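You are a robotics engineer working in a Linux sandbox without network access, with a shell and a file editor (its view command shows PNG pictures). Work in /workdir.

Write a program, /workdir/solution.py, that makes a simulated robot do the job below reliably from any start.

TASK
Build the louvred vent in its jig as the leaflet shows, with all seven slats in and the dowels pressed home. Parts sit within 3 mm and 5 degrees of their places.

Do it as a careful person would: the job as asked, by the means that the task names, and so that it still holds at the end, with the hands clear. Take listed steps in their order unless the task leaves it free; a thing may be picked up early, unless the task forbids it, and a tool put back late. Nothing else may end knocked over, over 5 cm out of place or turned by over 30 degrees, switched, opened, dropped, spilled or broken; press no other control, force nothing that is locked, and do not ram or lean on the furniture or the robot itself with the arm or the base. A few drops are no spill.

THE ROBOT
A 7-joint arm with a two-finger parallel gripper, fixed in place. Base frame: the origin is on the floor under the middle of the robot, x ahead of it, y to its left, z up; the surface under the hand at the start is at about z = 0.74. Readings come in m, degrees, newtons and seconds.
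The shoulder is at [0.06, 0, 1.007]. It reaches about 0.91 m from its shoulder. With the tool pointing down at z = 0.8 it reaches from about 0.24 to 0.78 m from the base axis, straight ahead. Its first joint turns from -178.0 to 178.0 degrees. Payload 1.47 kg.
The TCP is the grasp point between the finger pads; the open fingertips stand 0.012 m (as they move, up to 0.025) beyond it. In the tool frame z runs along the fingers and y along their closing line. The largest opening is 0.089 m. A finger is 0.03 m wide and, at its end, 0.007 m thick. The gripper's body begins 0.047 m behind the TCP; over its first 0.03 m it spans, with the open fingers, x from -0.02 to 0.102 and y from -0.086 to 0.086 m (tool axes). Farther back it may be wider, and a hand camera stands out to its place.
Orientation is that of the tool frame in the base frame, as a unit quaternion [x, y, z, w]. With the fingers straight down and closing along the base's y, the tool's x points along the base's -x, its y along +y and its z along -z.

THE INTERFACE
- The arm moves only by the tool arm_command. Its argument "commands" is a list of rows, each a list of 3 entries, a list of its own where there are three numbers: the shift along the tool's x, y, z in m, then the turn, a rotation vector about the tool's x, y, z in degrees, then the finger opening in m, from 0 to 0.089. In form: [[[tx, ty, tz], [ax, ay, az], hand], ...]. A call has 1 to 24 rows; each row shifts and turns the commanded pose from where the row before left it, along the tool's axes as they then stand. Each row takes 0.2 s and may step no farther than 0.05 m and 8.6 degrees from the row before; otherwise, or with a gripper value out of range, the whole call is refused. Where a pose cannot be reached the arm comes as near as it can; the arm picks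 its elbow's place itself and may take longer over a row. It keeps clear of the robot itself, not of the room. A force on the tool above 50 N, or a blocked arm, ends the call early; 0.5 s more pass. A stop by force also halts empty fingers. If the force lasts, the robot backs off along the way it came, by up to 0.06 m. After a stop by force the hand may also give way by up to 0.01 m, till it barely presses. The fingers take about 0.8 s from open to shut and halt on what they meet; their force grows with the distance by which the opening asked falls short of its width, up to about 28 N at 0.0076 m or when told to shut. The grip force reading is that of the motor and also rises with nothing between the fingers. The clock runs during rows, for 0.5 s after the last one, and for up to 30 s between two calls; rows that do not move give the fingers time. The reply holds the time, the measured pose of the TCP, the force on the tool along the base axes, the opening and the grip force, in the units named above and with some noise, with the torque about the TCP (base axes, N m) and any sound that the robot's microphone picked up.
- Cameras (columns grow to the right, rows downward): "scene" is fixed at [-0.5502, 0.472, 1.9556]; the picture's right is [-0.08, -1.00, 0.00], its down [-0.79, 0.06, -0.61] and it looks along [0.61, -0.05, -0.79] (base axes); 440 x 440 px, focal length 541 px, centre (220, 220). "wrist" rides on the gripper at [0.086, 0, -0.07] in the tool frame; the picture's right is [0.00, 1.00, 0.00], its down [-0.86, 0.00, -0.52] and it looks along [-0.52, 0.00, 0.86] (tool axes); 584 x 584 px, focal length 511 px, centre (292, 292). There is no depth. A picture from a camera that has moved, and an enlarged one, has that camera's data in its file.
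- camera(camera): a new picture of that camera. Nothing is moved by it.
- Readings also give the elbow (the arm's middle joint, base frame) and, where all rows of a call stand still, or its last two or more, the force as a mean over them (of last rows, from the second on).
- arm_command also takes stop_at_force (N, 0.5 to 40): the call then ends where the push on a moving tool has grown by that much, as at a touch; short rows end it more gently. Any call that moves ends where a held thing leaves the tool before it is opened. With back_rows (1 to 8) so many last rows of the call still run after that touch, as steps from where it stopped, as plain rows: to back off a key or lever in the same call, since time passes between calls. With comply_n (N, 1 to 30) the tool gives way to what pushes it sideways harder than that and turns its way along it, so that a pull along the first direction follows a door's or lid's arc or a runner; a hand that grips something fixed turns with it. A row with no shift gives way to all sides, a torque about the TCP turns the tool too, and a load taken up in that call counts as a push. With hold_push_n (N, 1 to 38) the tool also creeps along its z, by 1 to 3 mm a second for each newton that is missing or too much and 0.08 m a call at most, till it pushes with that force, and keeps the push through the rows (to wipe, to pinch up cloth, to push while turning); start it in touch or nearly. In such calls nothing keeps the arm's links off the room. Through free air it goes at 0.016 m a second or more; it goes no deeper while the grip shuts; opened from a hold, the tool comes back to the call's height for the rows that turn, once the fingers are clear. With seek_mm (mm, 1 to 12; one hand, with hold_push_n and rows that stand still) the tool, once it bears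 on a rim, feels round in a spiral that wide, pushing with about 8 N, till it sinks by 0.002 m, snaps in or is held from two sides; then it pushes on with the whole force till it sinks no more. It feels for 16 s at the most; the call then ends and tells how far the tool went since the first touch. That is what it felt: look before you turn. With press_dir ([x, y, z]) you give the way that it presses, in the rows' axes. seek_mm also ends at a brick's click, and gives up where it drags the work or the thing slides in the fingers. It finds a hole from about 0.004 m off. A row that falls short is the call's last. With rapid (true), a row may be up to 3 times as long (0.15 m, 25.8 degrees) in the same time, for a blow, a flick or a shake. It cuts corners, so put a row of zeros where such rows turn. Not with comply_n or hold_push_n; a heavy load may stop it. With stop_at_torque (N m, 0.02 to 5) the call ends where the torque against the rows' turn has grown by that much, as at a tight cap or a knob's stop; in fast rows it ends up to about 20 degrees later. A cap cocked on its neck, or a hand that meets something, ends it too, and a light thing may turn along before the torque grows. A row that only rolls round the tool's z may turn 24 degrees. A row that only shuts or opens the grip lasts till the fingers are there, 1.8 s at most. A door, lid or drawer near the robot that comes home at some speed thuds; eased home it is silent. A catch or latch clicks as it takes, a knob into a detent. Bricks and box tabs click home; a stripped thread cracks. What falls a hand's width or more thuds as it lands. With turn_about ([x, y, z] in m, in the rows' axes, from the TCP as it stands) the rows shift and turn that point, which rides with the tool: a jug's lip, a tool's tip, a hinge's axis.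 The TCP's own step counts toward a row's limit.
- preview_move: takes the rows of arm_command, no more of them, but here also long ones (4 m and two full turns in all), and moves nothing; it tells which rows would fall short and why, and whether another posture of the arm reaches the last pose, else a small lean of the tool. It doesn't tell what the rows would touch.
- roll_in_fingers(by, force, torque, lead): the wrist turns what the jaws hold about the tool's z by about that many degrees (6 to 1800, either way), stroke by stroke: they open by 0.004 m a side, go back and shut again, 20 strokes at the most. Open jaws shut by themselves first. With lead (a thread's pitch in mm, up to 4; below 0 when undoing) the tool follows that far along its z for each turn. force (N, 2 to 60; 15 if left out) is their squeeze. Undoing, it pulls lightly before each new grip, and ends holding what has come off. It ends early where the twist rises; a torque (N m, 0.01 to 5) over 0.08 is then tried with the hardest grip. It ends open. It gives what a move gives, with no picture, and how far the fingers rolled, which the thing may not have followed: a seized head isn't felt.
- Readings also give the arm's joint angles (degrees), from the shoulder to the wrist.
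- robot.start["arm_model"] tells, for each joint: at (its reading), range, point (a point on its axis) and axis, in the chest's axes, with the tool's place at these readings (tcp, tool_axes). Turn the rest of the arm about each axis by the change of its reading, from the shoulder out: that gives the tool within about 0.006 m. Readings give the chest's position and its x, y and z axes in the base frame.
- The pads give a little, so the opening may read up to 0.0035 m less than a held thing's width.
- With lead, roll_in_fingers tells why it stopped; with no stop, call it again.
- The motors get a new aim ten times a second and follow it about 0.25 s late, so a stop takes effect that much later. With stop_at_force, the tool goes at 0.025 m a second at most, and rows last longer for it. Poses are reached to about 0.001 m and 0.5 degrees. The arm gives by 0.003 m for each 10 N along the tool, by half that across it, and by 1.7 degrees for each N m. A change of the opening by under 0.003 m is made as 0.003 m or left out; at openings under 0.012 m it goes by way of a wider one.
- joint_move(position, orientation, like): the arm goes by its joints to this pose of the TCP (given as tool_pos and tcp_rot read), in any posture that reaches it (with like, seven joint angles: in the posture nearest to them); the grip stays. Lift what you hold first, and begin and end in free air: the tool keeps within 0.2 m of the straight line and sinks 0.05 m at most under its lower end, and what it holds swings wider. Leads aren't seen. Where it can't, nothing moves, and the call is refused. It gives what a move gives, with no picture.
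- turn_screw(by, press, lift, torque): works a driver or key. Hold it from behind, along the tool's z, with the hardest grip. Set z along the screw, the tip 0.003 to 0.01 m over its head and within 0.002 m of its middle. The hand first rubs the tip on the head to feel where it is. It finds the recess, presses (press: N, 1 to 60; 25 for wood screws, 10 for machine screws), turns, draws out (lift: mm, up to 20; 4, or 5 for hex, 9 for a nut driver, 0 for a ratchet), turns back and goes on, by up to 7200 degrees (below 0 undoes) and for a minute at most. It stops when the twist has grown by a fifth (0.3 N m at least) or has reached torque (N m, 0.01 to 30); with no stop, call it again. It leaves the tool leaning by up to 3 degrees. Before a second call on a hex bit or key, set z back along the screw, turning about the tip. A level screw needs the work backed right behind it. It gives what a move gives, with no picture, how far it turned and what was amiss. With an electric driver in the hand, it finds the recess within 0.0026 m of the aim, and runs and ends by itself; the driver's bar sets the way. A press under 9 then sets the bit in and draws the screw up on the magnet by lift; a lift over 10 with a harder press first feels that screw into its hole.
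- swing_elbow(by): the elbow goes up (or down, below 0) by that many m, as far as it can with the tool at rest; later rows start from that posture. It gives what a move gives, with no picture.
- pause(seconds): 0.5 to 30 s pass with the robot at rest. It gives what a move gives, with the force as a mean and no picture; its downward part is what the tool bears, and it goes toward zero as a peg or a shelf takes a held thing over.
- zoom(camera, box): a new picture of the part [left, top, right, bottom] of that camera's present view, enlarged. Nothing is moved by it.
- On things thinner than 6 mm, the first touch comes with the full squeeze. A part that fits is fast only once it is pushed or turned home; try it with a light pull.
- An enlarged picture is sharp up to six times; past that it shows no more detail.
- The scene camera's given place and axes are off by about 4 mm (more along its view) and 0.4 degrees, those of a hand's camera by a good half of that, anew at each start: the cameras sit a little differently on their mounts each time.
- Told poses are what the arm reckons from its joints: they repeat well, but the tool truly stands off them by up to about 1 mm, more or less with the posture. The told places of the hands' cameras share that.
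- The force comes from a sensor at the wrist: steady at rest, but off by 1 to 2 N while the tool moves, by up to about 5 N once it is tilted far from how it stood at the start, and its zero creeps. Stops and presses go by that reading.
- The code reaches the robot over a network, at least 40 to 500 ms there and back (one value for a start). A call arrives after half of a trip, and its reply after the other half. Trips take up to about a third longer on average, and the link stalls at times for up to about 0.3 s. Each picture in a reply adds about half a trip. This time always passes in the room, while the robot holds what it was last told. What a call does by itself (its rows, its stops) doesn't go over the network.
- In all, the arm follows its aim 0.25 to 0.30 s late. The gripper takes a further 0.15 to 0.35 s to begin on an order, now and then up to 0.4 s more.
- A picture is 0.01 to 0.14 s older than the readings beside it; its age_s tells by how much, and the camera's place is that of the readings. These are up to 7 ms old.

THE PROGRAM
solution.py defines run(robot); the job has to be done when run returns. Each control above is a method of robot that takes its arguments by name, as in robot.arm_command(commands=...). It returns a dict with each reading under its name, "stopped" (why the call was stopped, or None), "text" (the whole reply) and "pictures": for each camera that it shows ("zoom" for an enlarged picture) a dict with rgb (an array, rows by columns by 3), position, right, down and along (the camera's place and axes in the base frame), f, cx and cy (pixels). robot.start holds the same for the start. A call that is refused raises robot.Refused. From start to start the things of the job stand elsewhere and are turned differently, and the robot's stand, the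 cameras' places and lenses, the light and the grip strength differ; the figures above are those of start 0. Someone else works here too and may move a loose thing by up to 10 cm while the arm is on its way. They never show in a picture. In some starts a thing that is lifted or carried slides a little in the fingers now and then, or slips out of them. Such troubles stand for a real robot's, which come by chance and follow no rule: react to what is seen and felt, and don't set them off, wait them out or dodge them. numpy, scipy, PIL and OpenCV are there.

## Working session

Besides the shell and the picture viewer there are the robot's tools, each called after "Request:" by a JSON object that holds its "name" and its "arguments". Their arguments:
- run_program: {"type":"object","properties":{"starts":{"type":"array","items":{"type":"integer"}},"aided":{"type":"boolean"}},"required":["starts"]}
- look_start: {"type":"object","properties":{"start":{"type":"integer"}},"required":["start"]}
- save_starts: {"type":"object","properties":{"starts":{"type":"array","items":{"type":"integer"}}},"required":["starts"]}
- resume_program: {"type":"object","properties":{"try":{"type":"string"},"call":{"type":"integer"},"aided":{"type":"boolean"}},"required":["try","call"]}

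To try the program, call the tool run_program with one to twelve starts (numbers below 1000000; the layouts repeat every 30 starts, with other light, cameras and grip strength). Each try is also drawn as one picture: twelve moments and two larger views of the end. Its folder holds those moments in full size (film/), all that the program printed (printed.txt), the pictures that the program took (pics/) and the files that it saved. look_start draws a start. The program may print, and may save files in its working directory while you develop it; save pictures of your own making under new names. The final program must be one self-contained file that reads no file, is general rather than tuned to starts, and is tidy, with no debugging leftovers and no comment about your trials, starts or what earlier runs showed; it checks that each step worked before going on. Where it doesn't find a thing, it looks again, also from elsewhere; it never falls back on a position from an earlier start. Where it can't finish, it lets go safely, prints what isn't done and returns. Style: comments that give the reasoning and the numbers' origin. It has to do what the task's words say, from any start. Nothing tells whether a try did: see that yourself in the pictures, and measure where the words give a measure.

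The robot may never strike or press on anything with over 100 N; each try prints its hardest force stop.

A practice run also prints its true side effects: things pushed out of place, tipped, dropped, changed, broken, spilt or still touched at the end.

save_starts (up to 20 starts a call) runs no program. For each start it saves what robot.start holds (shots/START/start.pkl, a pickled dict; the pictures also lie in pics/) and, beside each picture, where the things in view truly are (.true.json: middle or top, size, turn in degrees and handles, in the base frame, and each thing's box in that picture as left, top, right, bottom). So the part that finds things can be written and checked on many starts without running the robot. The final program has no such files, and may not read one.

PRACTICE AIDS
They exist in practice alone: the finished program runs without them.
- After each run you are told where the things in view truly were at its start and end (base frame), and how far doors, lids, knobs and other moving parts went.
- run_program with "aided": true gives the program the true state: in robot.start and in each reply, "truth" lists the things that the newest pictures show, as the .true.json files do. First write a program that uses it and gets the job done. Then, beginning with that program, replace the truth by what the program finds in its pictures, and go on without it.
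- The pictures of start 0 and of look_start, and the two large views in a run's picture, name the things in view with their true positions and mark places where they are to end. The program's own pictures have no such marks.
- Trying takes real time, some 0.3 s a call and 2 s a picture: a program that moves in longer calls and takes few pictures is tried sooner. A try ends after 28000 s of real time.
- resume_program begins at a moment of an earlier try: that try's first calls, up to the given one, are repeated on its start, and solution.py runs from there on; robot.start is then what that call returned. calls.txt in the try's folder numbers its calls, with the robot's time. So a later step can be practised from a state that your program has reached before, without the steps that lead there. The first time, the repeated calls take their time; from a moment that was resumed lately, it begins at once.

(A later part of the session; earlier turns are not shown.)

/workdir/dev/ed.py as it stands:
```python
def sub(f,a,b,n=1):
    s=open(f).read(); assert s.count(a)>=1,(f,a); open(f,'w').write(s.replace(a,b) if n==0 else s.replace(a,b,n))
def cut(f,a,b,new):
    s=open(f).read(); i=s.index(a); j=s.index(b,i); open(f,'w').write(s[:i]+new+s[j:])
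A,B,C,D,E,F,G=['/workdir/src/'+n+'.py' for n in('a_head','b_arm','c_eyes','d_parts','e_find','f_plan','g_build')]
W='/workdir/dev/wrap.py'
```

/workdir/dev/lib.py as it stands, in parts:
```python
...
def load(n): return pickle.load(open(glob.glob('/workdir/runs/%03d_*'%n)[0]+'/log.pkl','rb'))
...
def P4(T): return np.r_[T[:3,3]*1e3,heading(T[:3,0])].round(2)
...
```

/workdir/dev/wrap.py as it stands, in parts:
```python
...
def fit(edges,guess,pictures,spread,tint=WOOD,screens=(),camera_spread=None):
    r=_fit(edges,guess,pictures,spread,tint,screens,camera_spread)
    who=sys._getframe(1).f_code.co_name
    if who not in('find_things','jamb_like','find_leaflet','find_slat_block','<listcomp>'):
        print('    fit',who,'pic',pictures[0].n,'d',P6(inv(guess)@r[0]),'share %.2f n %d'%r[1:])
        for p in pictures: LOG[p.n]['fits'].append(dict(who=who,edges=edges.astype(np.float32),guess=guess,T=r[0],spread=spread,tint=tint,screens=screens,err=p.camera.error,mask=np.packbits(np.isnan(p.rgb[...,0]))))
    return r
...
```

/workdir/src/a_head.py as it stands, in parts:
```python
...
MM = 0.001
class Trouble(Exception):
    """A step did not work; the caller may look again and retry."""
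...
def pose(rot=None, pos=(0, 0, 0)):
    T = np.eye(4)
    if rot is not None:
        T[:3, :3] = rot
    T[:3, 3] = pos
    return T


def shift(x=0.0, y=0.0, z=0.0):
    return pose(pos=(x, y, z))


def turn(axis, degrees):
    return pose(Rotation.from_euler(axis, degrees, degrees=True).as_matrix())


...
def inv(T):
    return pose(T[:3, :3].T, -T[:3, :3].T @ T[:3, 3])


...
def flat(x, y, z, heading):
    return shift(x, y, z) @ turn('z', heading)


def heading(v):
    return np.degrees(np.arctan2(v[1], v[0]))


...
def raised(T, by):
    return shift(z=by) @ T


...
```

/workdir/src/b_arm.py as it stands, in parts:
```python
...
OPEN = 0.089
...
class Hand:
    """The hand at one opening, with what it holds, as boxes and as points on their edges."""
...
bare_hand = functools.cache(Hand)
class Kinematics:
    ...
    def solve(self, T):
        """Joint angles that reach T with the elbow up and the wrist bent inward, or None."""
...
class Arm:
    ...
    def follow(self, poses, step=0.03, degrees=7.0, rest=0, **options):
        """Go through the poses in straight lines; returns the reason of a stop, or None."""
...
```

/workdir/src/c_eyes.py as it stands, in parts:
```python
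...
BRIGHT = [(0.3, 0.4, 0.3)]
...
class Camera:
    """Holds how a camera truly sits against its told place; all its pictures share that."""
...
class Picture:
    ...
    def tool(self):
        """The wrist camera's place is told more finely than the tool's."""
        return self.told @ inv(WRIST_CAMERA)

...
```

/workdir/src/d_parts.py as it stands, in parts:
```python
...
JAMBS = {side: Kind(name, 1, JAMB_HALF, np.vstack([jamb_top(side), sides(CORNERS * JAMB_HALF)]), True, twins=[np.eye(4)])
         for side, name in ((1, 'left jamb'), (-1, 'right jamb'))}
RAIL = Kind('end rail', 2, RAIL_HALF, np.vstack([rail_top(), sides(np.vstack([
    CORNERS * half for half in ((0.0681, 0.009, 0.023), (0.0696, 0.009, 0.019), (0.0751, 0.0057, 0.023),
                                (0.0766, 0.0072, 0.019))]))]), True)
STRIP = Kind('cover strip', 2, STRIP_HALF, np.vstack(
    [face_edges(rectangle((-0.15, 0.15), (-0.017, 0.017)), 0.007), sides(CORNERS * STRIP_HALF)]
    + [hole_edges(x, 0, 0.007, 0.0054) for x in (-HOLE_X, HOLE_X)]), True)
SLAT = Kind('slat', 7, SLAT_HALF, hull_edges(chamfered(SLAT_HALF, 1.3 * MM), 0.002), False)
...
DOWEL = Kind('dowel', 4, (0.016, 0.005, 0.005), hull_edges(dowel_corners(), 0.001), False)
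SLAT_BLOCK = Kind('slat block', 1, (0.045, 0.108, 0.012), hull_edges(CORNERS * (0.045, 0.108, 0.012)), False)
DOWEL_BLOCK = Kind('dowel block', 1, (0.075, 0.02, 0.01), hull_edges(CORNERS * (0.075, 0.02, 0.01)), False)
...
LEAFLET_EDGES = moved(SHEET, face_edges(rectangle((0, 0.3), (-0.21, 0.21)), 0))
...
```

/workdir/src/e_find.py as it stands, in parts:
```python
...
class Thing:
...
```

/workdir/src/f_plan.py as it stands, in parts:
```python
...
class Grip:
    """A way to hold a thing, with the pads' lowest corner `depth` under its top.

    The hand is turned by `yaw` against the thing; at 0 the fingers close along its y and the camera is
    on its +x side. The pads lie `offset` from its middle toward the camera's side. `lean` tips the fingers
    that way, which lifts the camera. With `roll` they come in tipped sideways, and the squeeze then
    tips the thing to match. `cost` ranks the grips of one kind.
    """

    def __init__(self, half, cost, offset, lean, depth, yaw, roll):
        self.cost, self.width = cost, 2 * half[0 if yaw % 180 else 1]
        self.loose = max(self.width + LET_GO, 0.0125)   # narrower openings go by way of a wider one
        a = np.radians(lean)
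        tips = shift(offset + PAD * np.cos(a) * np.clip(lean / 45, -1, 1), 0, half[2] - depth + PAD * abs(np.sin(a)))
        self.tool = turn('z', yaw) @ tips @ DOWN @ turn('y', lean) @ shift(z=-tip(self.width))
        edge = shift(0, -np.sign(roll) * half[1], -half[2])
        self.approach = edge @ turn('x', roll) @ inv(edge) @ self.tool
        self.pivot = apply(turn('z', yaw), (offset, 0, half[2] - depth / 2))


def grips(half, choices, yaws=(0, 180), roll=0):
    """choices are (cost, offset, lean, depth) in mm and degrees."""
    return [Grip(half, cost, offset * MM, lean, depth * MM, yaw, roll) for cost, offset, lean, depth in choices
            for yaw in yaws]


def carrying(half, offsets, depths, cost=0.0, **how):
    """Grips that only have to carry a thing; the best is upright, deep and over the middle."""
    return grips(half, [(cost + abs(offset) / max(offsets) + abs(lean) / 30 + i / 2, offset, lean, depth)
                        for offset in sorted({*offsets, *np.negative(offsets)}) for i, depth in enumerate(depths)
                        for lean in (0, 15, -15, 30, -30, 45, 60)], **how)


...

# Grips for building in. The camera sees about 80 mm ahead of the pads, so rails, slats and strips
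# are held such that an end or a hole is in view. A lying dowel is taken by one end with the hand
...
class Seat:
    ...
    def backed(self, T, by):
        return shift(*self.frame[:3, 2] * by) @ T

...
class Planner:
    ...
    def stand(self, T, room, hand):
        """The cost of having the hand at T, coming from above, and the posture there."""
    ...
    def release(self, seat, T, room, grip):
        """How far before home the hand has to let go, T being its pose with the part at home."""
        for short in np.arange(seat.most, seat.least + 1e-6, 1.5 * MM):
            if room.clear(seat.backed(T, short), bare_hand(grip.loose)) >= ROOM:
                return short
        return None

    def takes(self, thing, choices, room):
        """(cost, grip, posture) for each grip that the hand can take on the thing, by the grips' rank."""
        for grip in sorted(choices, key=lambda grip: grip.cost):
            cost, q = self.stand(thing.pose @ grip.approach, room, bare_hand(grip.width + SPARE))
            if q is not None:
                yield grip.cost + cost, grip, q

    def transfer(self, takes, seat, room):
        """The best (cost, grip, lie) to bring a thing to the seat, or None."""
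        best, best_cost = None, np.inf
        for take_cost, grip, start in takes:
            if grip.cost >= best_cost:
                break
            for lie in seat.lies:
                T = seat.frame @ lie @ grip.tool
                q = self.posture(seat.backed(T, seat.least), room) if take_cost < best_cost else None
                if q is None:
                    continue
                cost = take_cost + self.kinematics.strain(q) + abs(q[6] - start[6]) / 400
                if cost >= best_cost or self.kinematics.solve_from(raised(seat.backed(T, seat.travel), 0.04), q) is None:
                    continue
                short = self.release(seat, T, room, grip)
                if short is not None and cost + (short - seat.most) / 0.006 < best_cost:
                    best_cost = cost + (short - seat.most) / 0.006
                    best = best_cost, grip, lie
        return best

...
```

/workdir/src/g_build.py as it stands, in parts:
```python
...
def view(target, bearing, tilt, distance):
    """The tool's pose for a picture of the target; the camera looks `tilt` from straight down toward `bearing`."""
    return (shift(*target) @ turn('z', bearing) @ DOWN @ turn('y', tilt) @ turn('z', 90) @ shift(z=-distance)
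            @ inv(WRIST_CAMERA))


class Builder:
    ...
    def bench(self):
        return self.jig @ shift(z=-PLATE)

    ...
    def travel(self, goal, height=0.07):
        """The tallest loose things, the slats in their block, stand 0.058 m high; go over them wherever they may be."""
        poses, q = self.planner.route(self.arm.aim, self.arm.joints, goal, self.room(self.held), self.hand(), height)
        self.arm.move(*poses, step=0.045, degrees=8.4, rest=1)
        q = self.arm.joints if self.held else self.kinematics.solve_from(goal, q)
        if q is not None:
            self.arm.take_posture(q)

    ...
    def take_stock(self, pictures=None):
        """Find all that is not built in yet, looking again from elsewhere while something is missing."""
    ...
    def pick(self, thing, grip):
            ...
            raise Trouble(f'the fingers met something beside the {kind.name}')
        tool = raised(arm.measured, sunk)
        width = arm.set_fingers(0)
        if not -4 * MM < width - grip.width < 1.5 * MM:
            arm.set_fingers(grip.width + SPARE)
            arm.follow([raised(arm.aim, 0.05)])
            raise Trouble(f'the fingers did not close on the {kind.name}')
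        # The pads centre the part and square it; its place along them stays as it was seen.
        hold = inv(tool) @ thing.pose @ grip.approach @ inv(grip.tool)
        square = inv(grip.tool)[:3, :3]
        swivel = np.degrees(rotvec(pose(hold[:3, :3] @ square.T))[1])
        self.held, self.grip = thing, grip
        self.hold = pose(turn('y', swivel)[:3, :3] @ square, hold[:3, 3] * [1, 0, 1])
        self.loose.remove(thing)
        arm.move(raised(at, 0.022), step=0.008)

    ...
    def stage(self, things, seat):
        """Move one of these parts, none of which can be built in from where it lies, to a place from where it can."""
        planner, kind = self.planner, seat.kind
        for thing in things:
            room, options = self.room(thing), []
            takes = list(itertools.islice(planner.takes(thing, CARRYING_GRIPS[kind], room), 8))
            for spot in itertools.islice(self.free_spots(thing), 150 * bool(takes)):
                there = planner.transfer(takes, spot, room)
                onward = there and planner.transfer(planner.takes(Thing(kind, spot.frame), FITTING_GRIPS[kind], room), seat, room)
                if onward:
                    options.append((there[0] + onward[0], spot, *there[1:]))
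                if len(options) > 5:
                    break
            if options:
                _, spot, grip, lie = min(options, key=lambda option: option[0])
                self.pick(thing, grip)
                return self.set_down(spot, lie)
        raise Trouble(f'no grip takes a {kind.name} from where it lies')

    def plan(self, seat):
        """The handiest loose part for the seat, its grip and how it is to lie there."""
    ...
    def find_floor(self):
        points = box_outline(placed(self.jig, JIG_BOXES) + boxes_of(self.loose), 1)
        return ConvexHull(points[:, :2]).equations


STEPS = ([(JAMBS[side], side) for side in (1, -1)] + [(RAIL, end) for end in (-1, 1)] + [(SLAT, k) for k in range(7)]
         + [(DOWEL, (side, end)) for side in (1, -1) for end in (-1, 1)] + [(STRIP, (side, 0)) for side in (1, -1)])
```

```bash
cd /workdir && python - <<'E'
exec(open('/workdir/dev/ed.py').read())
sub(F,'''that way, which lifts the camera. With `roll` they come in tipped sideways, and the squeeze then
    tips the thing to match. `cost` ranks the grips of one kind.''','''that way, which lifts the camera. `cost` ranks the grips of one kind.''')
sub(F,"depth, yaw, roll):","depth, yaw):")
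cut(F,"        edge = shift(0, -np.sign(roll)","        self.pivot","")
sub(F,"yaws=(0, 180), roll=0):","yaws=(0, 180)):")
sub(F,"depth * MM, yaw, roll) for cost, offset, lean, depth in choices\n            for yaw in yaws]","depth * MM, yaw) for cost, offset, lean, depth in choices for yaw in yaws]")
cut(F,"def carrying(","# Grips for building in.",'''def carrying(half, offsets, depths):
    """Grips that only have to carry a thing; the best is upright, deep and over the middle."""
    return grips(half, [(abs(offset) / max(offsets) + abs(lean) / 30 + i / 2, offset, lean, depth)
                        for offset in sorted({*offsets, *(-offset for offset in offsets)})
                        for i, depth in enumerate(depths) for lean in (0, 15, -15, 30, -30, 45, 60)])


# A dowel close by the jig, or far off and lying crosswise, can only be taken by its ends.
CARRYING_GRIPS = {
    **{kind: carrying(kind.half, (0, 30, 60, 90), (28, 18)) for kind in JAMBS.values()},
    RAIL: carrying(RAIL.half, (0, 20, 40, 58), (28, 14)),
    SLAT: carrying(SLAT.half, (0, 25, 50), (18,)),
    DOWEL: carrying(DOWEL.half, (0, 9), (9.2,)) + grips(DOWEL.half, [(1.2, offset, 0, 9.2) for offset in (21, -21)]) + grips(
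        DOWEL.half, [(0.8, 0, 0, 9.2), (1.1, 11, 0, 9.2), (1.1, -11, 0, 9.2), (1.4, 2, 20, 9.2), (1.4, -2, -20, 9.2),
                     (1.8, 0, 33, 9.2), (2.3, 0, 45, 9.2), (2.8, 2, 60, 9.2)], yaws=(90, 270)),
    STRIP: carrying(STRIP.half, (0, 40, 80), (11.5,)),
}

# A strip too far off for any grip is raked in: the open fingers lean over it and come down behind it.
RAKES = grips(STRIP.half, [(lean / 30, 41, lean, 10.5) for lean in (25, 35, 45, 55)], yaws=(90, 270))

''')
sub(F,"grip.approach","grip.tool",0); sub(G," @ grip.approach @ inv(grip.tool)","");  sub(G,"grip.approach","grip.tool",0)
sub(G,'''        raise Trouble(f'no grip takes a {kind.name} from where it lies')
''','''        if kind is not STRIP:
            raise Trouble(f'no grip takes a {kind.name} from where it lies')
        self.rake_in(things[0])

    def rake_in(self, strip):
        room, options = self.room(), []
        for rake, along in itertools.product(RAKES, (0, 0.04, -0.04, 0.08, -0.08)):
            T = strip.pose @ shift(along) @ rake.tool
            inward = -T[:3, 0] * [1, 1, 0] / np.linalg.norm(T[:2, 0])
            if inward @ (T[:3, 3] - self.kinematics.shoulder) < 0:
                cost, _ = self.planner.stand(T, room, bare_hand(OPEN))
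                options.append((rake.cost + cost + abs(along) / 0.04, T, inward))
        cost, T, inward = min(options, key=lambda option: option[0])
        if cost == np.inf:
            raise Trouble('a cover strip is out of reach')
        arm = self.arm
        arm.opening = OPEN
        self.travel(raised(T, 0.05))
        if not arm.follow([T], step=0.005, stop_at_force=4):
            arm.follow([shift(*inward * 0.09) @ T], step=0.005, stop_at_force=6)
        arm.follow([shift(*-inward * 0.006) @ arm.aim, raised(arm.aim, 0.06)], step=0.01)
        self.take_stock()
''')
E
cat > dev/plantest.py <<'E'
exec(open('/workdir/dev/lib.py').read())
JG=pickle.load(open('/workdir/dev/jigs.pkl','rb'))
class R: pass
LEAF={}
try: LEAF=pickle.load(open('/workdir/dev/leaf.pkl','rb'))
except Exception: pass
def layout(i):
    r=R(); r.start=pickle.load(open(f'/workdir/shots/{i}/start.pkl','rb')); b=Builder(r)
    x,y,a=JG[i]; b.jig=flat(x,y,.752,a); b.leaflet=LEAF.get(i,b.jig@shift(.225,0.05,-.008))
    T=json.load(open(glob.glob(f'/workdir/shots/{i}/pics/*scene*.true.json')[0]))['things']; js=[1,-1]
    for t in T:
        P=flat(*t['centre'],t['yaw']); n=t['name']
        if n=='jamb': b.loose.append(Thing(JAMBS[js.pop()],P))
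        if n=='end rail': b.loose.append(Thing(RAIL,P@turn('z',90)))
        if n=='cover strip': b.loose.append(Thing(STRIP,P))
        if n=='slat': b.loose.append(Thing(SLAT,P))
        if n=='dowel': b.loose.append(Thing(DOWEL,P@turn('z',90)))
    sl=[t for t in b.loose if t.kind is SLAT]; P=sl[0].pose.copy(); P[:2,3]=np.mean([t.pose[:2,3] for t in sl],0); P[2,3]=.752
    b.loose+= [Thing(SLAT_BLOCK,P),Thing(DOWEL_BLOCK,b.jig@shift(.025,-.395,-.002))]
    b.floor=b.find_floor()
    return b
if __name__=='__main__':
  for i in eval(sys.argv[1]):
    b=layout(i); out=['']; t0=time.time()
    def route(A,B,room,hand):
        try: b.planner.route(A,b.kinematics.solve(A),B,room,hand,.07)
        except Exception as e: out[0]+='!ROUTE'
    def pick(th,g):
        b._g=g; b._th=th; route(view(b.jig[:3,3],heading(b.jig[:3,0])+90,-25,.33),raised(th.pose@g.tool,.065),b.room(),Hand(OPEN))
    def set_down(spot,lie):
        g,thing=b._g,b._th; A=raised(thing.pose@g.tool,.022); thing.pose=spot.frame@lie
        route(A,raised(thing.pose@g.tool,.024),b.room(thing),Hand(g.width,[(inv(g.tool),thing.kind.half)]))
        out[0]+=' [st %d%s]'%(np.degrees(np.arccos(-g.tool[2,2]))+.5,'e'*(abs(g.tool[0,1])>.5))
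    def rake(th):
        class Stop(Exception): pass
        def tr(T): out[0]+=' [rake]'; raise Stop
        b.travel=tr
        try: Builder.rake_in(b,th)
        except Stop:
            n=th.pose[:3,1]*np.sign(th.pose[:3,1]@(b.kinematics.shoulder-th.pose[:3,3])); th.pose=shift(*n*.075)@th.pose
    b.pick,b.set_down,b.rake_in=pick,set_down,rake
    for kind,place in STEPS:
        seat=b.seat(kind,place)
        if not any(t.kind is kind for t in b.loose): continue
        t1=time.time()
        try:
            thing,g,lie=b.plan(seat); pick(thing,g); b.loose.remove(thing)
            T=seat.frame@lie@g.tool; sh=b.planner.release(seat,T,b.room(),g)
            out[0]+=' %s%d/%d'%(kind.name[-4],np.degrees(np.arccos(-g.tool[2,2]))+.5,abs(g.pivot[0])*1e3)+('(%d)'%((seat.travel-sh)*1e3) if sh else '')
            route(raised(thing.pose@g.tool,.022),seat.backed(T,seat.travel+.015),b.room(),Hand(g.width,[(inv(g.tool),kind.half)]))
        except Trouble as e:
            out[0]+=' [FAIL %s]'%kind.name; thing=[t for t in b.loose if t.kind is kind][0]; b.loose.remove(thing); lie=seat.lies[0]
        if time.time()-t1>10: out[0]+='{%ds}'%(time.time()-t1)
        thing.pose=seat.frame@lie; b.built[seat.name]=thing
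    print(i,out[0],round(time.time()-t0),flush=True)
E
cat > dev/t3.py <<'E'
__name__='x'
exec(open('/workdir/dev/plantest.py').read())
out={}
for i in range(20):
    b=layout(i); p=Picture(b.robot.start['pictures']['scene'],Camera())
    best=None
    for x in (.2,.25):
      for y in (0,.05,.1):
        for a in (-12,0,12):
            r=fit(LEAFLET_EDGES[::3],b.bench@flat(x,y,.004,a),[p],[.012,.012,.002,0,.5,3],BRIGHT)
            if best is None or r[1]>best[1]: best=r
    print(i,P4(inv(b.jig)@best[0]),round(best[1],2),flush=True); out[i]=best[0]
pickle.dump(out,open('/workdir/dev/leaf.pkl','wb'))
E
timeout 500 python dev/t3.py
```

```text
0 [206.03  55.01  -7.55  -0.04] 0.52
1 [228.34  52.13  -7.13  -1.17] 0.56
2 [250.62  47.24  -8.36   1.59] 0.71
3 [243.76  -9.94  -7.71   1.2 ] 0.47
4 [245.17  20.47  -8.94  10.81] 0.59
5 [235.29  90.44  -6.89  -9.55] 0.54
6 [260.8  110.74  -8.08   1.98] 0.62
7 [202.61  58.64  -8.25   0.78] 0.46
8 [217.43  69.74  -8.2  -14.78] 0.79
9 [233.99  92.52  -9.08  -3.25] 0.79
10 [236.79   1.11  -8.26  -2.39] 0.29
11 [212.86  22.56  -8.25  -1.41] 0.5
12 [223.88  96.97  -8.92  -3.91] 0.52
13 [257.29  93.25  -7.71   0.92] 0.34
14 [238.47  -9.73  -8.07  10.03] 0.2
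15 [218.13  45.93  -6.23   1.65] 1.0
16 [255.35  -0.08  -7.76  -8.41] 0.51
17 [223.18 -16.04  -7.07   3.45] 1.0
18 [222.31  79.56  -6.15  -2.02] 1.0
19 [220.14 107.57  -5.72 -13.04] 0.97
```

```bash
cd /workdir && (timeout 560 python dev/plantest.py 'range(0,10)' > /tmp/p1.txt 2>&1 & timeout 560 python dev/plantest.py 'range(10,20)' > /tmp/p2.txt 2>&1; wait); cat /tmp/p1.txt /tmp/p2.txt
```

```text
Traceback (most recent call last):
  File "/workdir/dev/plantest.py", line 47, in <module>
    thing,g,lie=b.plan(seat); pick(thing,g); b.loose.remove(thing)
                ~~~~~~^^^^^^
  File "/workdir/src/g_build.py", line 433, in plan
    self.stage(things, seat)
    ~~~~~~~~~~^^^^^^^^^^^^^^
  File "/workdir/src/g_build.py", line 397, in stage
    return self.set_down(spot, lie)
           ~~~~~~~~~~~~~^^^^^^^^^^^
  File "/workdir/dev/plantest.py", line 33, in set_down
    out[0]+=' [st %d%s]'%(np.degrees(np.arccos(-g.tool[2,2]))+.5,'e'*(abs(g.tool[0,1])>.5))
                                                                 ~~~^^~~~~~~~~~~~~~~~~~~~~
TypeError: can't multiply sequence by non-int of type 'numpy.bool'
Traceback (most recent call last):
  File "/workdir/dev/plantest.py", line 47, in <module>
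    thing,g,lie=b.plan(seat); pick(thing,g); b.loose.remove(thing)
                ~~~~~~^^^^^^
  File "/workdir/src/g_build.py", line 433, in plan
    self.stage(things, seat)
    ~~~~~~~~~~^^^^^^^^^^^^^^
  File "/workdir/src/g_build.py", line 397, in stage
    return self.set_down(spot, lie)
           ~~~~~~~~~~~~~^^^^^^^^^^^
  File "/workdir/dev/plantest.py", line 33, in set_down
    out[0]+=' [st %d%s]'%(np.degrees(np.arccos(-g.tool[2,2]))+.5,'e'*(abs(g.tool[0,1])>.5))
                                                                 ~~~^^~~~~~~~~~~~~~~~~~~~~
TypeError: can't multiply sequence by non-int of type 'numpy.bool'
```

```bash
cd /workdir && sed -i "s/'e'\*(abs(g.tool\[0,1\])>.5)/'e'*int(abs(g.tool[0,1])>.5)/" dev/plantest.py && export OMP_NUM_THREADS=1 OPENBLAS_NUM_THREADS=1 && (timeout 560 python dev/plantest.py 'range(0,10)' > /tmp/p1.txt 2>&1 & timeout 560 python dev/plantest.py 'range(10,20)' > /tmp/p2.txt 2>&1; wait); cat /tmp/p1.txt /tmp/p2.txt
```

```text
0  j0/0 j0/0 r15/0 r15/0 s40/0(20) s30/0(29) s30/0(29) s30/0(29) s30/0(29) s30/0(29) s30/0(29) o55/7(11) o55/7(11) [st 0e] o60/7(11) t0/40 t0/65 7
1  j0/0 j0/0 r15/0 r15/0 s15/0(22) s15/0(29) s15/0(29) s15/0(29) s15/0(29) s15/0(29) s15/0(29) o60/7(11) o55/7(5) [FAIL dowel] t0/65 [rake] t0/40 5
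2  j0/0 j0/0 r15/0 r15/0 s50/0(18) s50/0(28) s40/0(28) s30/0(29) s30/0(29) s30/0(29) s30/0(29) [st 0] o60/7(11) t0/40 t0/40 6
3  j0/0 j0/0 r15/0 r15/0 s40/0(20) s30/0(29) s30/0(29) s30/0(29) s30/0(29) s30/0(29) s30/0(29) o55/7(11) [st 0e] o60/7(9) [st 0] o60/7(11) t0/40 [rake] t0/40 9
4  j0/0 j0/0 r15/0 r15/0 s40/0(20) s30/0(29) s30/0(29) s30/0(29) s30/0(29) s30/0(29) s30/0(29) o55/7(11) o55/7(11) o55/7(11) t0/40 t0/65 5
5  j0/0 j0/0 r15/0 r15/0 s15/0(22) s15/0(29) s15/0(29) s15/0(29) s15/0(29) s15/0(29) s15/0(29) [st 0] o60/7(11) [st 0] o60/7(11) [st 0] o60/7(11) t15/22 t15/22 11
6  j0/0 j0/0 r15/0 r15/0 s30/0(20) s30/0(29) s30/0(29) s30/0(29) s30/0(29) s30/0(29) s15/0(29) o55/7(11) o60/7(11) o55/7(11) t0/40 t0/40 4
7  j0/0 j0/0 r15/0 r15/0 s50/0(18) s50/0(28) s40/0(28) s40/0(28) s30/0(29) s30/0(29) s30/0(29) t0/40 t0/40 4
8  j0/0 j0/0 r15/0 r15/0 s30/0(20) s30/0(29) s30/0(29) s15/0(29) s30/0(29) s30/0(29) [FAIL slat] o60/7(11) o60/7(11) o55/7(11) t0/40 t15/22 4
9  j0/0 j0/0 r15/0 r15/0 s0/12(23) s15/0(29) s15/0(29) s15/0(29) s15/0(29) s15/0(29) s15/0(29) o60/7(11) [st 15] o63/7(9) [st 20e] o60/7(11) t30/8 [st 30] t0/40 11
10  j0/0 j0/0 r30/0 r15/0 s50/0(18) s50/0(28) s40/0(28) s30/0(29) s30/0(29) s30/0(29) s30/0(29)!ROUTE o55/7(11)!ROUTE [st 0] o60/7(9) [FAIL dowel] t0/40 t0/40 9
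11  j0/0 j0/0 r15/0 r15/0 s0/12(23) s0/12(29) s0/12(29) s15/0(29) s15/0(29) s15/0(29) s15/0(29) o55/7(11) o60/7(9) o60/7(11) [st 30] t15/22 [rake] t0/65 5
12  j0/0 j0/0 r15/0 r15/0 s50/0(18) s50/0(28) s40/0(28) s40/0(28) s30/0(29) s30/0(29) s30/0(29) o60/7(11) o60/7(9) [st 0] o60/7(11) t0/40 t0/40 7
13  j0/0 j0/0 r15/0 r0/15 s15/0(22) s30/0(29) s30/0(29) s30/0(29) s30/0(29) s15/0(29) s15/0(29) o60/7(9) [st 0] o60/7(11) [st 0] o60/7(11) t15/22 [st 30] t0/40 11
14  j0/30 j0/0 r12/35 [st 15] r15/0 s15/0(22) s15/0(29) s15/0(29) s15/0(29) s15/0(29) s15/0(29) s15/0(29) o60/7(11) [st 0e] o60/7(9) t0/40 t0/90 9
15  j0/0 j0/0 r15/0 r15/0 s0/12(23) s0/12(29) s0/12(29) s15/0(29) s15/0(29) s15/0(29) s15/0(29) o60/7(11) o55/7(5) [st 0e] o60/7(11) t30/8 [FAIL cover strip] 8
16  j0/0 j0/90 r15/0 r15/0 s30/0(20) s30/0(29) s30/0(29) s30/0(29) s30/0(29) s30/0(29) s15/0(29) o60/7(11) o60/7(9) [st 30] o60/7(11) t0/40 t0/40 8
17  j0/0 j0/0 r15/0 r15/0 s30/0(20) s30/0(29) s15/0(29) s15/0(29) s15/0(29) s15/0(29) s15/0(29) o60/7(11) o60/7(9) [st 0] o60/7(11) t0/40 [st 30] t0/40 9
18  j0/0 j0/0 r15/0 r15/0 s40/0(20) s30/0(29) s30/0(29) s30/0(29) s30/0(29) s30/0(29) s30/0(29) o55/7(11) o55/7(11) [st 0] o60/7(11) t0/40 t0/40 8
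19  j0/0 j0/0 r15/0 r15/0 s15/0(22) s15/0(29) s15/0(29) s15/0(29) s15/0(29) s15/0(29) s15/0(29) o55/7(11) [st 0e] o63/7(9) [FAIL dowel] t15/22 [st 30] t0/40 9
```

```bash
cd /workdir; wc -l src/*.py dev/*.py; cat src/a_head.py src/b_arm.py
```

```text
   137 src/a_head.py
   209 src/b_arm.py
   217 src/c_eyes.py
   102 src/d_parts.py
   113 src/e_find.py
   200 src/f_plan.py
   477 src/g_build.py
    19 dev/e1.py
     6 dev/ed.py
    22 dev/jigs.py
    22 dev/kin.py
    22 dev/lib.py
    31 dev/m2.py
    50 dev/m3.py
    31 dev/meas.py
    10 dev/mk.py
    13 dev/mont.py
    19 dev/ov.py
    55 dev/plantest.py
    13 dev/t1.py
     5 dev/t2.py
    13 dev/t3.py
    75 dev/wrap.py
    52 dev/x1.py
    44 dev/xbase.py
  1957 total
"""Build the louvred vent: two jambs, two end rails, seven slats, four dowels, two cover strips.

Poses are 4 x 4 matrices in the base frame, lengths are metres and angles degrees.
The jig's frame has its origin in the middle of the plate's top, x along the jambs and away
from the robot, y to the left and z up.
"""
import functools
import itertools
import re

import cv2
import numpy as np
import scipy.fft
from scipy.ndimage import gaussian_filter1d
from scipy.spatial import ConvexHull
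from scipy.spatial.transform import Rotation

MM = 0.001


class Trouble(Exception):
    """A step did not work; the caller may look again and retry."""


# ---------------------------------------------------------------------------- poses

def pose(rot=None, pos=(0, 0, 0)):
    T = np.eye(4)
    if rot is not None:
        T[:3, :3] = rot
    T[:3, 3] = pos
    return T


def shift(x=0.0, y=0.0, z=0.0):
    return pose(pos=(x, y, z))


def turn(axis, degrees):
    return pose(Rotation.from_euler(axis, degrees, degrees=True).as_matrix())


def nudge(v):
    """A pose from a shift (m) and a rotation vector (rad)."""
    return pose(Rotation.from_rotvec(v[3:]).as_matrix(), v[:3])


def inv(T):
    return pose(T[:3, :3].T, -T[:3, :3].T @ T[:3, 3])


def apply(T, points):
    return np.asarray(points) @ T[:3, :3].T + T[:3, 3]


def rotvec(T):
    return Rotation.from_matrix(T[:3, :3]).as_rotvec()


def apart(A, B):
    """Distance and angle between two poses."""
    D = inv(A) @ B
    return np.linalg.norm(D[:3, 3]), np.degrees(np.linalg.norm(rotvec(D)))


def between(A, B, s):
    """The pose a fraction s of the way from A to B."""
    rot = A[:3, :3] @ Rotation.from_rotvec(s * rotvec(inv(A) @ B)).as_matrix()
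    return pose(rot, A[:3, 3] + s * (B[:3, 3] - A[:3, 3]))


def flat(x, y, z, heading):
    return shift(x, y, z) @ turn('z', heading)


def heading(v):
    return np.degrees(np.arctan2(v[1], v[0]))


def wrap(degrees):
    return (degrees + 180) % 360 - 180


def raised(T, by):
    return shift(z=by) @ T


def box(x, y, z):
    """A box from its three spans, as (pose, half sizes)."""
    spans = np.array([x, y, z], float)
    return pose(pos=spans.mean(1)), np.abs(spans[:, 1] - spans[:, 0]) / 2


def placed(T, boxes):
    return [(T @ B, half) for B, half in boxes]


CORNERS = np.array(list(itertools.product((-1, 1), repeat=3)), float)


def box_outline(boxes, spacing):
    """Points along the twelve edges of each box."""
    points = []
    for B, half in boxes:
        for axis in range(3):
            along = np.linspace(-1, 1, 2 + int(2 * half[axis] / spacing))
            for corner in CORNERS[CORNERS[:, axis] > 0]:
                line = np.tile(corner, (len(along), 1))
                line[:, axis] = along
                points.append(apply(B, line * half))
    return np.vstack(points)


def gap(points, boxes):
    """Least distance from the points to the boxes, below zero inside one."""
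    middle = points.mean(0)
    reach = np.linalg.norm(points - middle, axis=1).max()
    least = 0.05
    for B, half in boxes:
        if np.linalg.norm(np.maximum(np.abs((middle - B[:3, 3]) @ B[:3, :3]) - half, 0)) - reach > max(least, 0):
            continue
        out = np.abs((points - B[:3, 3]) @ B[:3, :3]) - half
        least = min(least, (np.linalg.norm(np.maximum(out, 0), axis=1) + np.minimum(out.max(1), 0)).min())
    return least


def hidden(eye, points, boxes):
    """Which points have a box between them and the eye."""
    blocked = np.zeros(len(points), bool)
    for B, half in boxes:
        origin = (eye - B[:3, 3]) @ B[:3, :3]
        rays = (points - eye) @ B[:3, :3]
        rays[np.abs(rays) < 1e-9] = 1e-9
        a, b = (-half - origin) / rays, (half - origin) / rays
        enter, leave = np.minimum(a, b).max(1), np.maximum(a, b).min(1)
        blocked |= (enter < leave) & (leave > 0) & (enter < 1)
    return blocked


# ---------------------------------------------------------------------------- the hand and the arm

OPEN = 0.089
DOWN = turn('x', 180)  # fingers down, the camera on the +x side
CAMERA_TILT = 31.15    # the wrist camera looks this far from the fingers' direction
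WRIST_CAMERA = shift(0.0856, 0, -0.0696) @ turn('y', -CAMERA_TILT) @ turn('z', 90)


def tip(opening):
    """How far the fingertips stand beyond the TCP; the linkage swings them along an arc."""
    return np.interp(opening, [0, 0.02, 0.045, 0.07, OPEN], [0.0244, 0.0252, 0.0236, 0.0185, 0.0124])


def finger_boxes(opening):
    """Pads, their backing and the linkage in the tool frame, as measured on the hand's outline."""
    t, w = tip(opening), opening / 2
    elbow_y = np.interp(opening, [0, 0.02, 0.045, OPEN], [0.051, 0.061, 0.071, 0.086])
    elbow_z = np.interp(opening, [0, 0.02, 0.045, OPEN], [-0.036, -0.041, -0.049, -0.066])
    boxes = []
    for side in (-1, 1):
        boxes += [box((-0.016, 0.016), (side * w, side * (w + 0.007)), (t - 0.040, t)),
                  box((-0.008, 0.008), (side * (w + 0.007), side * (w + 0.0135)), (t - 0.050, t - 0.008)),
                  box((-0.014, 0.014), (side * (w + 0.004), side * (w + 0.016)), (t - 0.066, t - 0.038))]
        a, b = np.array([0, side * (w + 0.014), t - 0.047]), np.array([0, side * elbow_y, elbow_z])
        slope = np.degrees(np.arctan2(b[2] - a[2], b[1] - a[1]))
        boxes.append((shift(*(a + b) / 2) @ turn('x', slope) @ shift(z=-side * 0.006),
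                      np.array([0.007, np.linalg.norm(b - a) / 2, 0.007])))
    return boxes


BODY_BOXES = [box((-0.028, 0.028), (-0.052, 0.052), (-0.080, -0.047)),
              box((-0.036, 0.036), (-0.052, 0.052), (-0.150, -0.080)),
              box((-0.058, -0.034), (-0.017, 0.017), (-0.120, -0.080)),   # the cable's plug
              box((0.071, 0.108), (-0.014, 0.014), (-0.100, -0.063)),     # the camera
              box((-0.045, 0.045), (-0.045, 0.045), (-0.290, -0.150))]    # the last wrist link
BODY_POINTS = box_outline(BODY_BOXES, 0.008)


class Hand:
    """The hand at one opening, with what it holds, as boxes and as points on their edges."""

    def __init__(self, opening, load=()):
        fingers = finger_boxes(opening)
        self.boxes = fingers + BODY_BOXES + list(load)
        self.points = np.vstack([box_outline(fingers + list(load), 0.005), BODY_POINTS])

    def lowest(self, T):
        return (self.points @ T[2, :3]).min() + T[2, 3]


bare_hand = functools.cache(Hand)


class Kinematics:
    """The arm's model from robot.start, used to choose poses that it reaches in an easy posture."""

    def __init__(self, start):
        model, chest = start['arm_model'], np.array(start['chest position'])
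        self.zero = np.array(model['at'])
        self.low, self.high = np.array(model['range']).T + [[5], [-5]]
        self.points = np.array(model['point']) + chest
        self.axes = np.array(model['axis']) / np.linalg.norm(model['axis'], axis=1)[:, None]
        self.tool = pose(Rotation.from_matrix(np.array(model['tool_axes']).T).as_matrix(), model['tcp'] + chest)
        self.shoulder = self.points[1]

    def forward(self, q):
        """The tool's pose, and a point on and the direction of each joint's axis."""
        turns = Rotation.from_rotvec(self.axes * np.radians(q - self.zero)[:, None]).as_matrix()
        R, t = np.eye(3), np.zeros(3)
        points, axes = np.empty((7, 3)), np.empty((7, 3))
        for i in range(7):
            points[i], axes[i] = R @ self.points[i] + t, R @ self.axes[i]
            R = R @ turns[i]
            t = points[i] - R @ self.points[i]
        return pose(R, t) @ self.tool, points, axes

    def bearing(self, point):
        return heading(point - self.shoulder)

    def radius(self, point):
        return np.linalg.norm((point - self.shoulder)[:2])

    def solve_from(self, T, q):
        """Damped Newton steps with joint 3 held, since it only swings the elbow."""
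        q, free = np.array(q, float), [0, 1, 3, 4, 5, 6]
        for _ in range(30):
            now, points, axes = self.forward(q)
            error = np.r_[T[:3, 3] - now[:3, 3], 0.3 * rotvec(T @ inv(now))]
            if np.linalg.norm(error) < 0.3 * MM:
                return q if q[3] > 42 else None   # the arm is straight at 23; this leaves 9 mm for the model's error
            J = np.vstack([np.cross(axes, now[:3, 3] - points).T, 0.3 * axes.T])[:, free]
            step = np.degrees(np.linalg.solve(J.T @ J + 2e-4 * np.eye(6), J.T @ error))
            q[free] += step * min(1, 25 / np.abs(step).max())
            q = np.clip(q, self.low, self.high)
        return None

    def solve(self, T):
        """Joint angles that reach T with the elbow up and the wrist bent inward, or None."""
        behind = apply(T, (0, 0, -0.247))  # where the last joint's axis passes the wrist
        span = np.linalg.norm(behind - self.shoulder)
        if not 0.17 < span < 0.72 or self.radius(behind) < 0.13:
            return None
        arm = [self.bearing(behind), np.interp(span, (0.2, 0.45, 0.7), (-30, 5, 65)), 0,
               np.interp(span, (0.2, 0.45, 0.7), (170, 125, 30))]
        wrist = self.forward(np.r_[arm, 0, 0, 0])[0][:3, :3].T @ T[:3, :3]
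        q5, q6, q7 = heading(-wrist[:, 2]), np.degrees(np.arccos(wrist[2, 2])), -heading(wrist[2])
        for roll in (q7, -np.sign(q7) * 165)[:1 + (abs(q7) > 150)]:
            q = self.solve_from(T, np.clip(arm + [q5, q6, roll], self.low, self.high))
            if q is not None and q[3] < 175 and q[5] > 12 and abs(q[4]) < 120:
                return q
        return None

    @staticmethod
    def strain(q):
        """Zero for an easy posture, about one where the arm is nearly stretched or folded or a joint near its end."""
        return (np.maximum([(60 - q[3]) / 20, (q[3] - 155) / 15, (30 - q[5]) / 20, (abs(q[4]) - 80) / 40,
                            (abs(q[6]) - 155) / 15], 0) ** 2).sum()

    def link_points(self, q):
        """The centre line of the forearm and wrist; these links are about 0.05 m in radius."""
        points = self.forward(q)[1]
        return np.vstack([np.linspace(points[3], points[4], 8), np.linspace(points[4], points[6], 4)])


class Arm:
    """Sends rows. They are relative to the commanded pose, so that pose is kept here as `aim`."""

    def __init__(self, robot):
        self.robot = robot
        self.reply = robot.start
        self.kinematics = Kinematics(robot.start)
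        self.aim = self.measured
        self.aim_is_exact = False
        self.opening = OPEN

    @property
    def measured(self):
        return pose(Rotation.from_quat(self.reply['tcp_rot']).as_matrix(), self.reply['tool_pos'])

    @property
    def joints(self):
        return np.array(self.reply['joint angles'])

    def follow(self, poses, step=0.03, degrees=7.0, rest=0, **options):
        """Go through the poses in straight lines; returns the reason of a stop, or None."""
        path = [self.aim]
        for T in poses:
            start = path[-1]
            distance, angle = apart(start, T)
            count = int(max(1, np.ceil(distance / step - 1e-6), np.ceil(angle / degrees - 1e-6)))
            path += [between(start, T, (i + 1) / count) for i in range(count)]
        path += [path[-1]] * rest
        for first in range(0, len(path) - 1, 24):
            part = path[first:first + 25]
            steps = [inv(A) @ B for A, B in zip(part, part[1:])]
            rows = [[D[:3, 3].tolist(), np.degrees(rotvec(D)).tolist(), float(self.opening)] for D in steps]
            self.reply = self.robot.arm_command(commands=rows, **options)
            self.aim = part[-1]
            if self.reply['stopped']:
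                self.aim = self.stopped_at(part)
                self.aim_is_exact = False
                return self.reply['stopped']
            if 'out of reach' in self.reply['text']:
                self.aim, self.aim_is_exact = self.measured, False
                raise Trouble('a pose is out of reach')
        return None

    def stopped_at(self, path):
        """After a stop at a touch the commanded pose lies on the row's line, abreast of the tool."""
        row = re.search(r'row (\d+)', self.reply['stopped'])
        if not row or "row's line" not in self.reply['stopped']:
            return self.measured
        A, B = path[int(row.group(1)) - 1], path[int(row.group(1))]
        line = B[:3, 3] - A[:3, 3]
        if np.linalg.norm(line) < 1e-6:
            return B
        along = (self.measured[:3, 3] - A[:3, 3]) @ line / (line @ line)
        return pose(B[:3, :3], A[:3, 3] + along * line)

    def move(self, *poses, **options):
        """A move through free air, which has to arrive."""
        stopped = self.follow(poses, **options)
        if stopped:
            raise Trouble('a move was stopped: ' + stopped)
        distance, angle = apart(self.measured, self.aim)
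        if distance > 4 * MM or angle > 2:
            self.aim, self.aim_is_exact = self.measured, False
            raise Trouble('a pose was not reached')

    def set_fingers(self, opening):
        self.opening = opening
        self.follow([self.aim], rest=2)
        return self.reply['width']

    def take_posture(self, q):
        """In free air: take the planned posture, which also makes `aim` exact again."""
        if self.aim_is_exact and np.abs(self.joints - q).max() < 12:
            return
        try:
            self.reply = self.robot.joint_move(position=self.aim[:3, 3].tolist(), like=q.tolist(),
                                               orientation=Rotation.from_matrix(self.aim[:3, :3]).as_quat().tolist())
        except self.robot.Refused:
            return
        self.aim_is_exact = not self.reply['stopped']
        if self.reply['stopped']:
            self.aim = self.measured
            raise Trouble('a change of posture was stopped')
```

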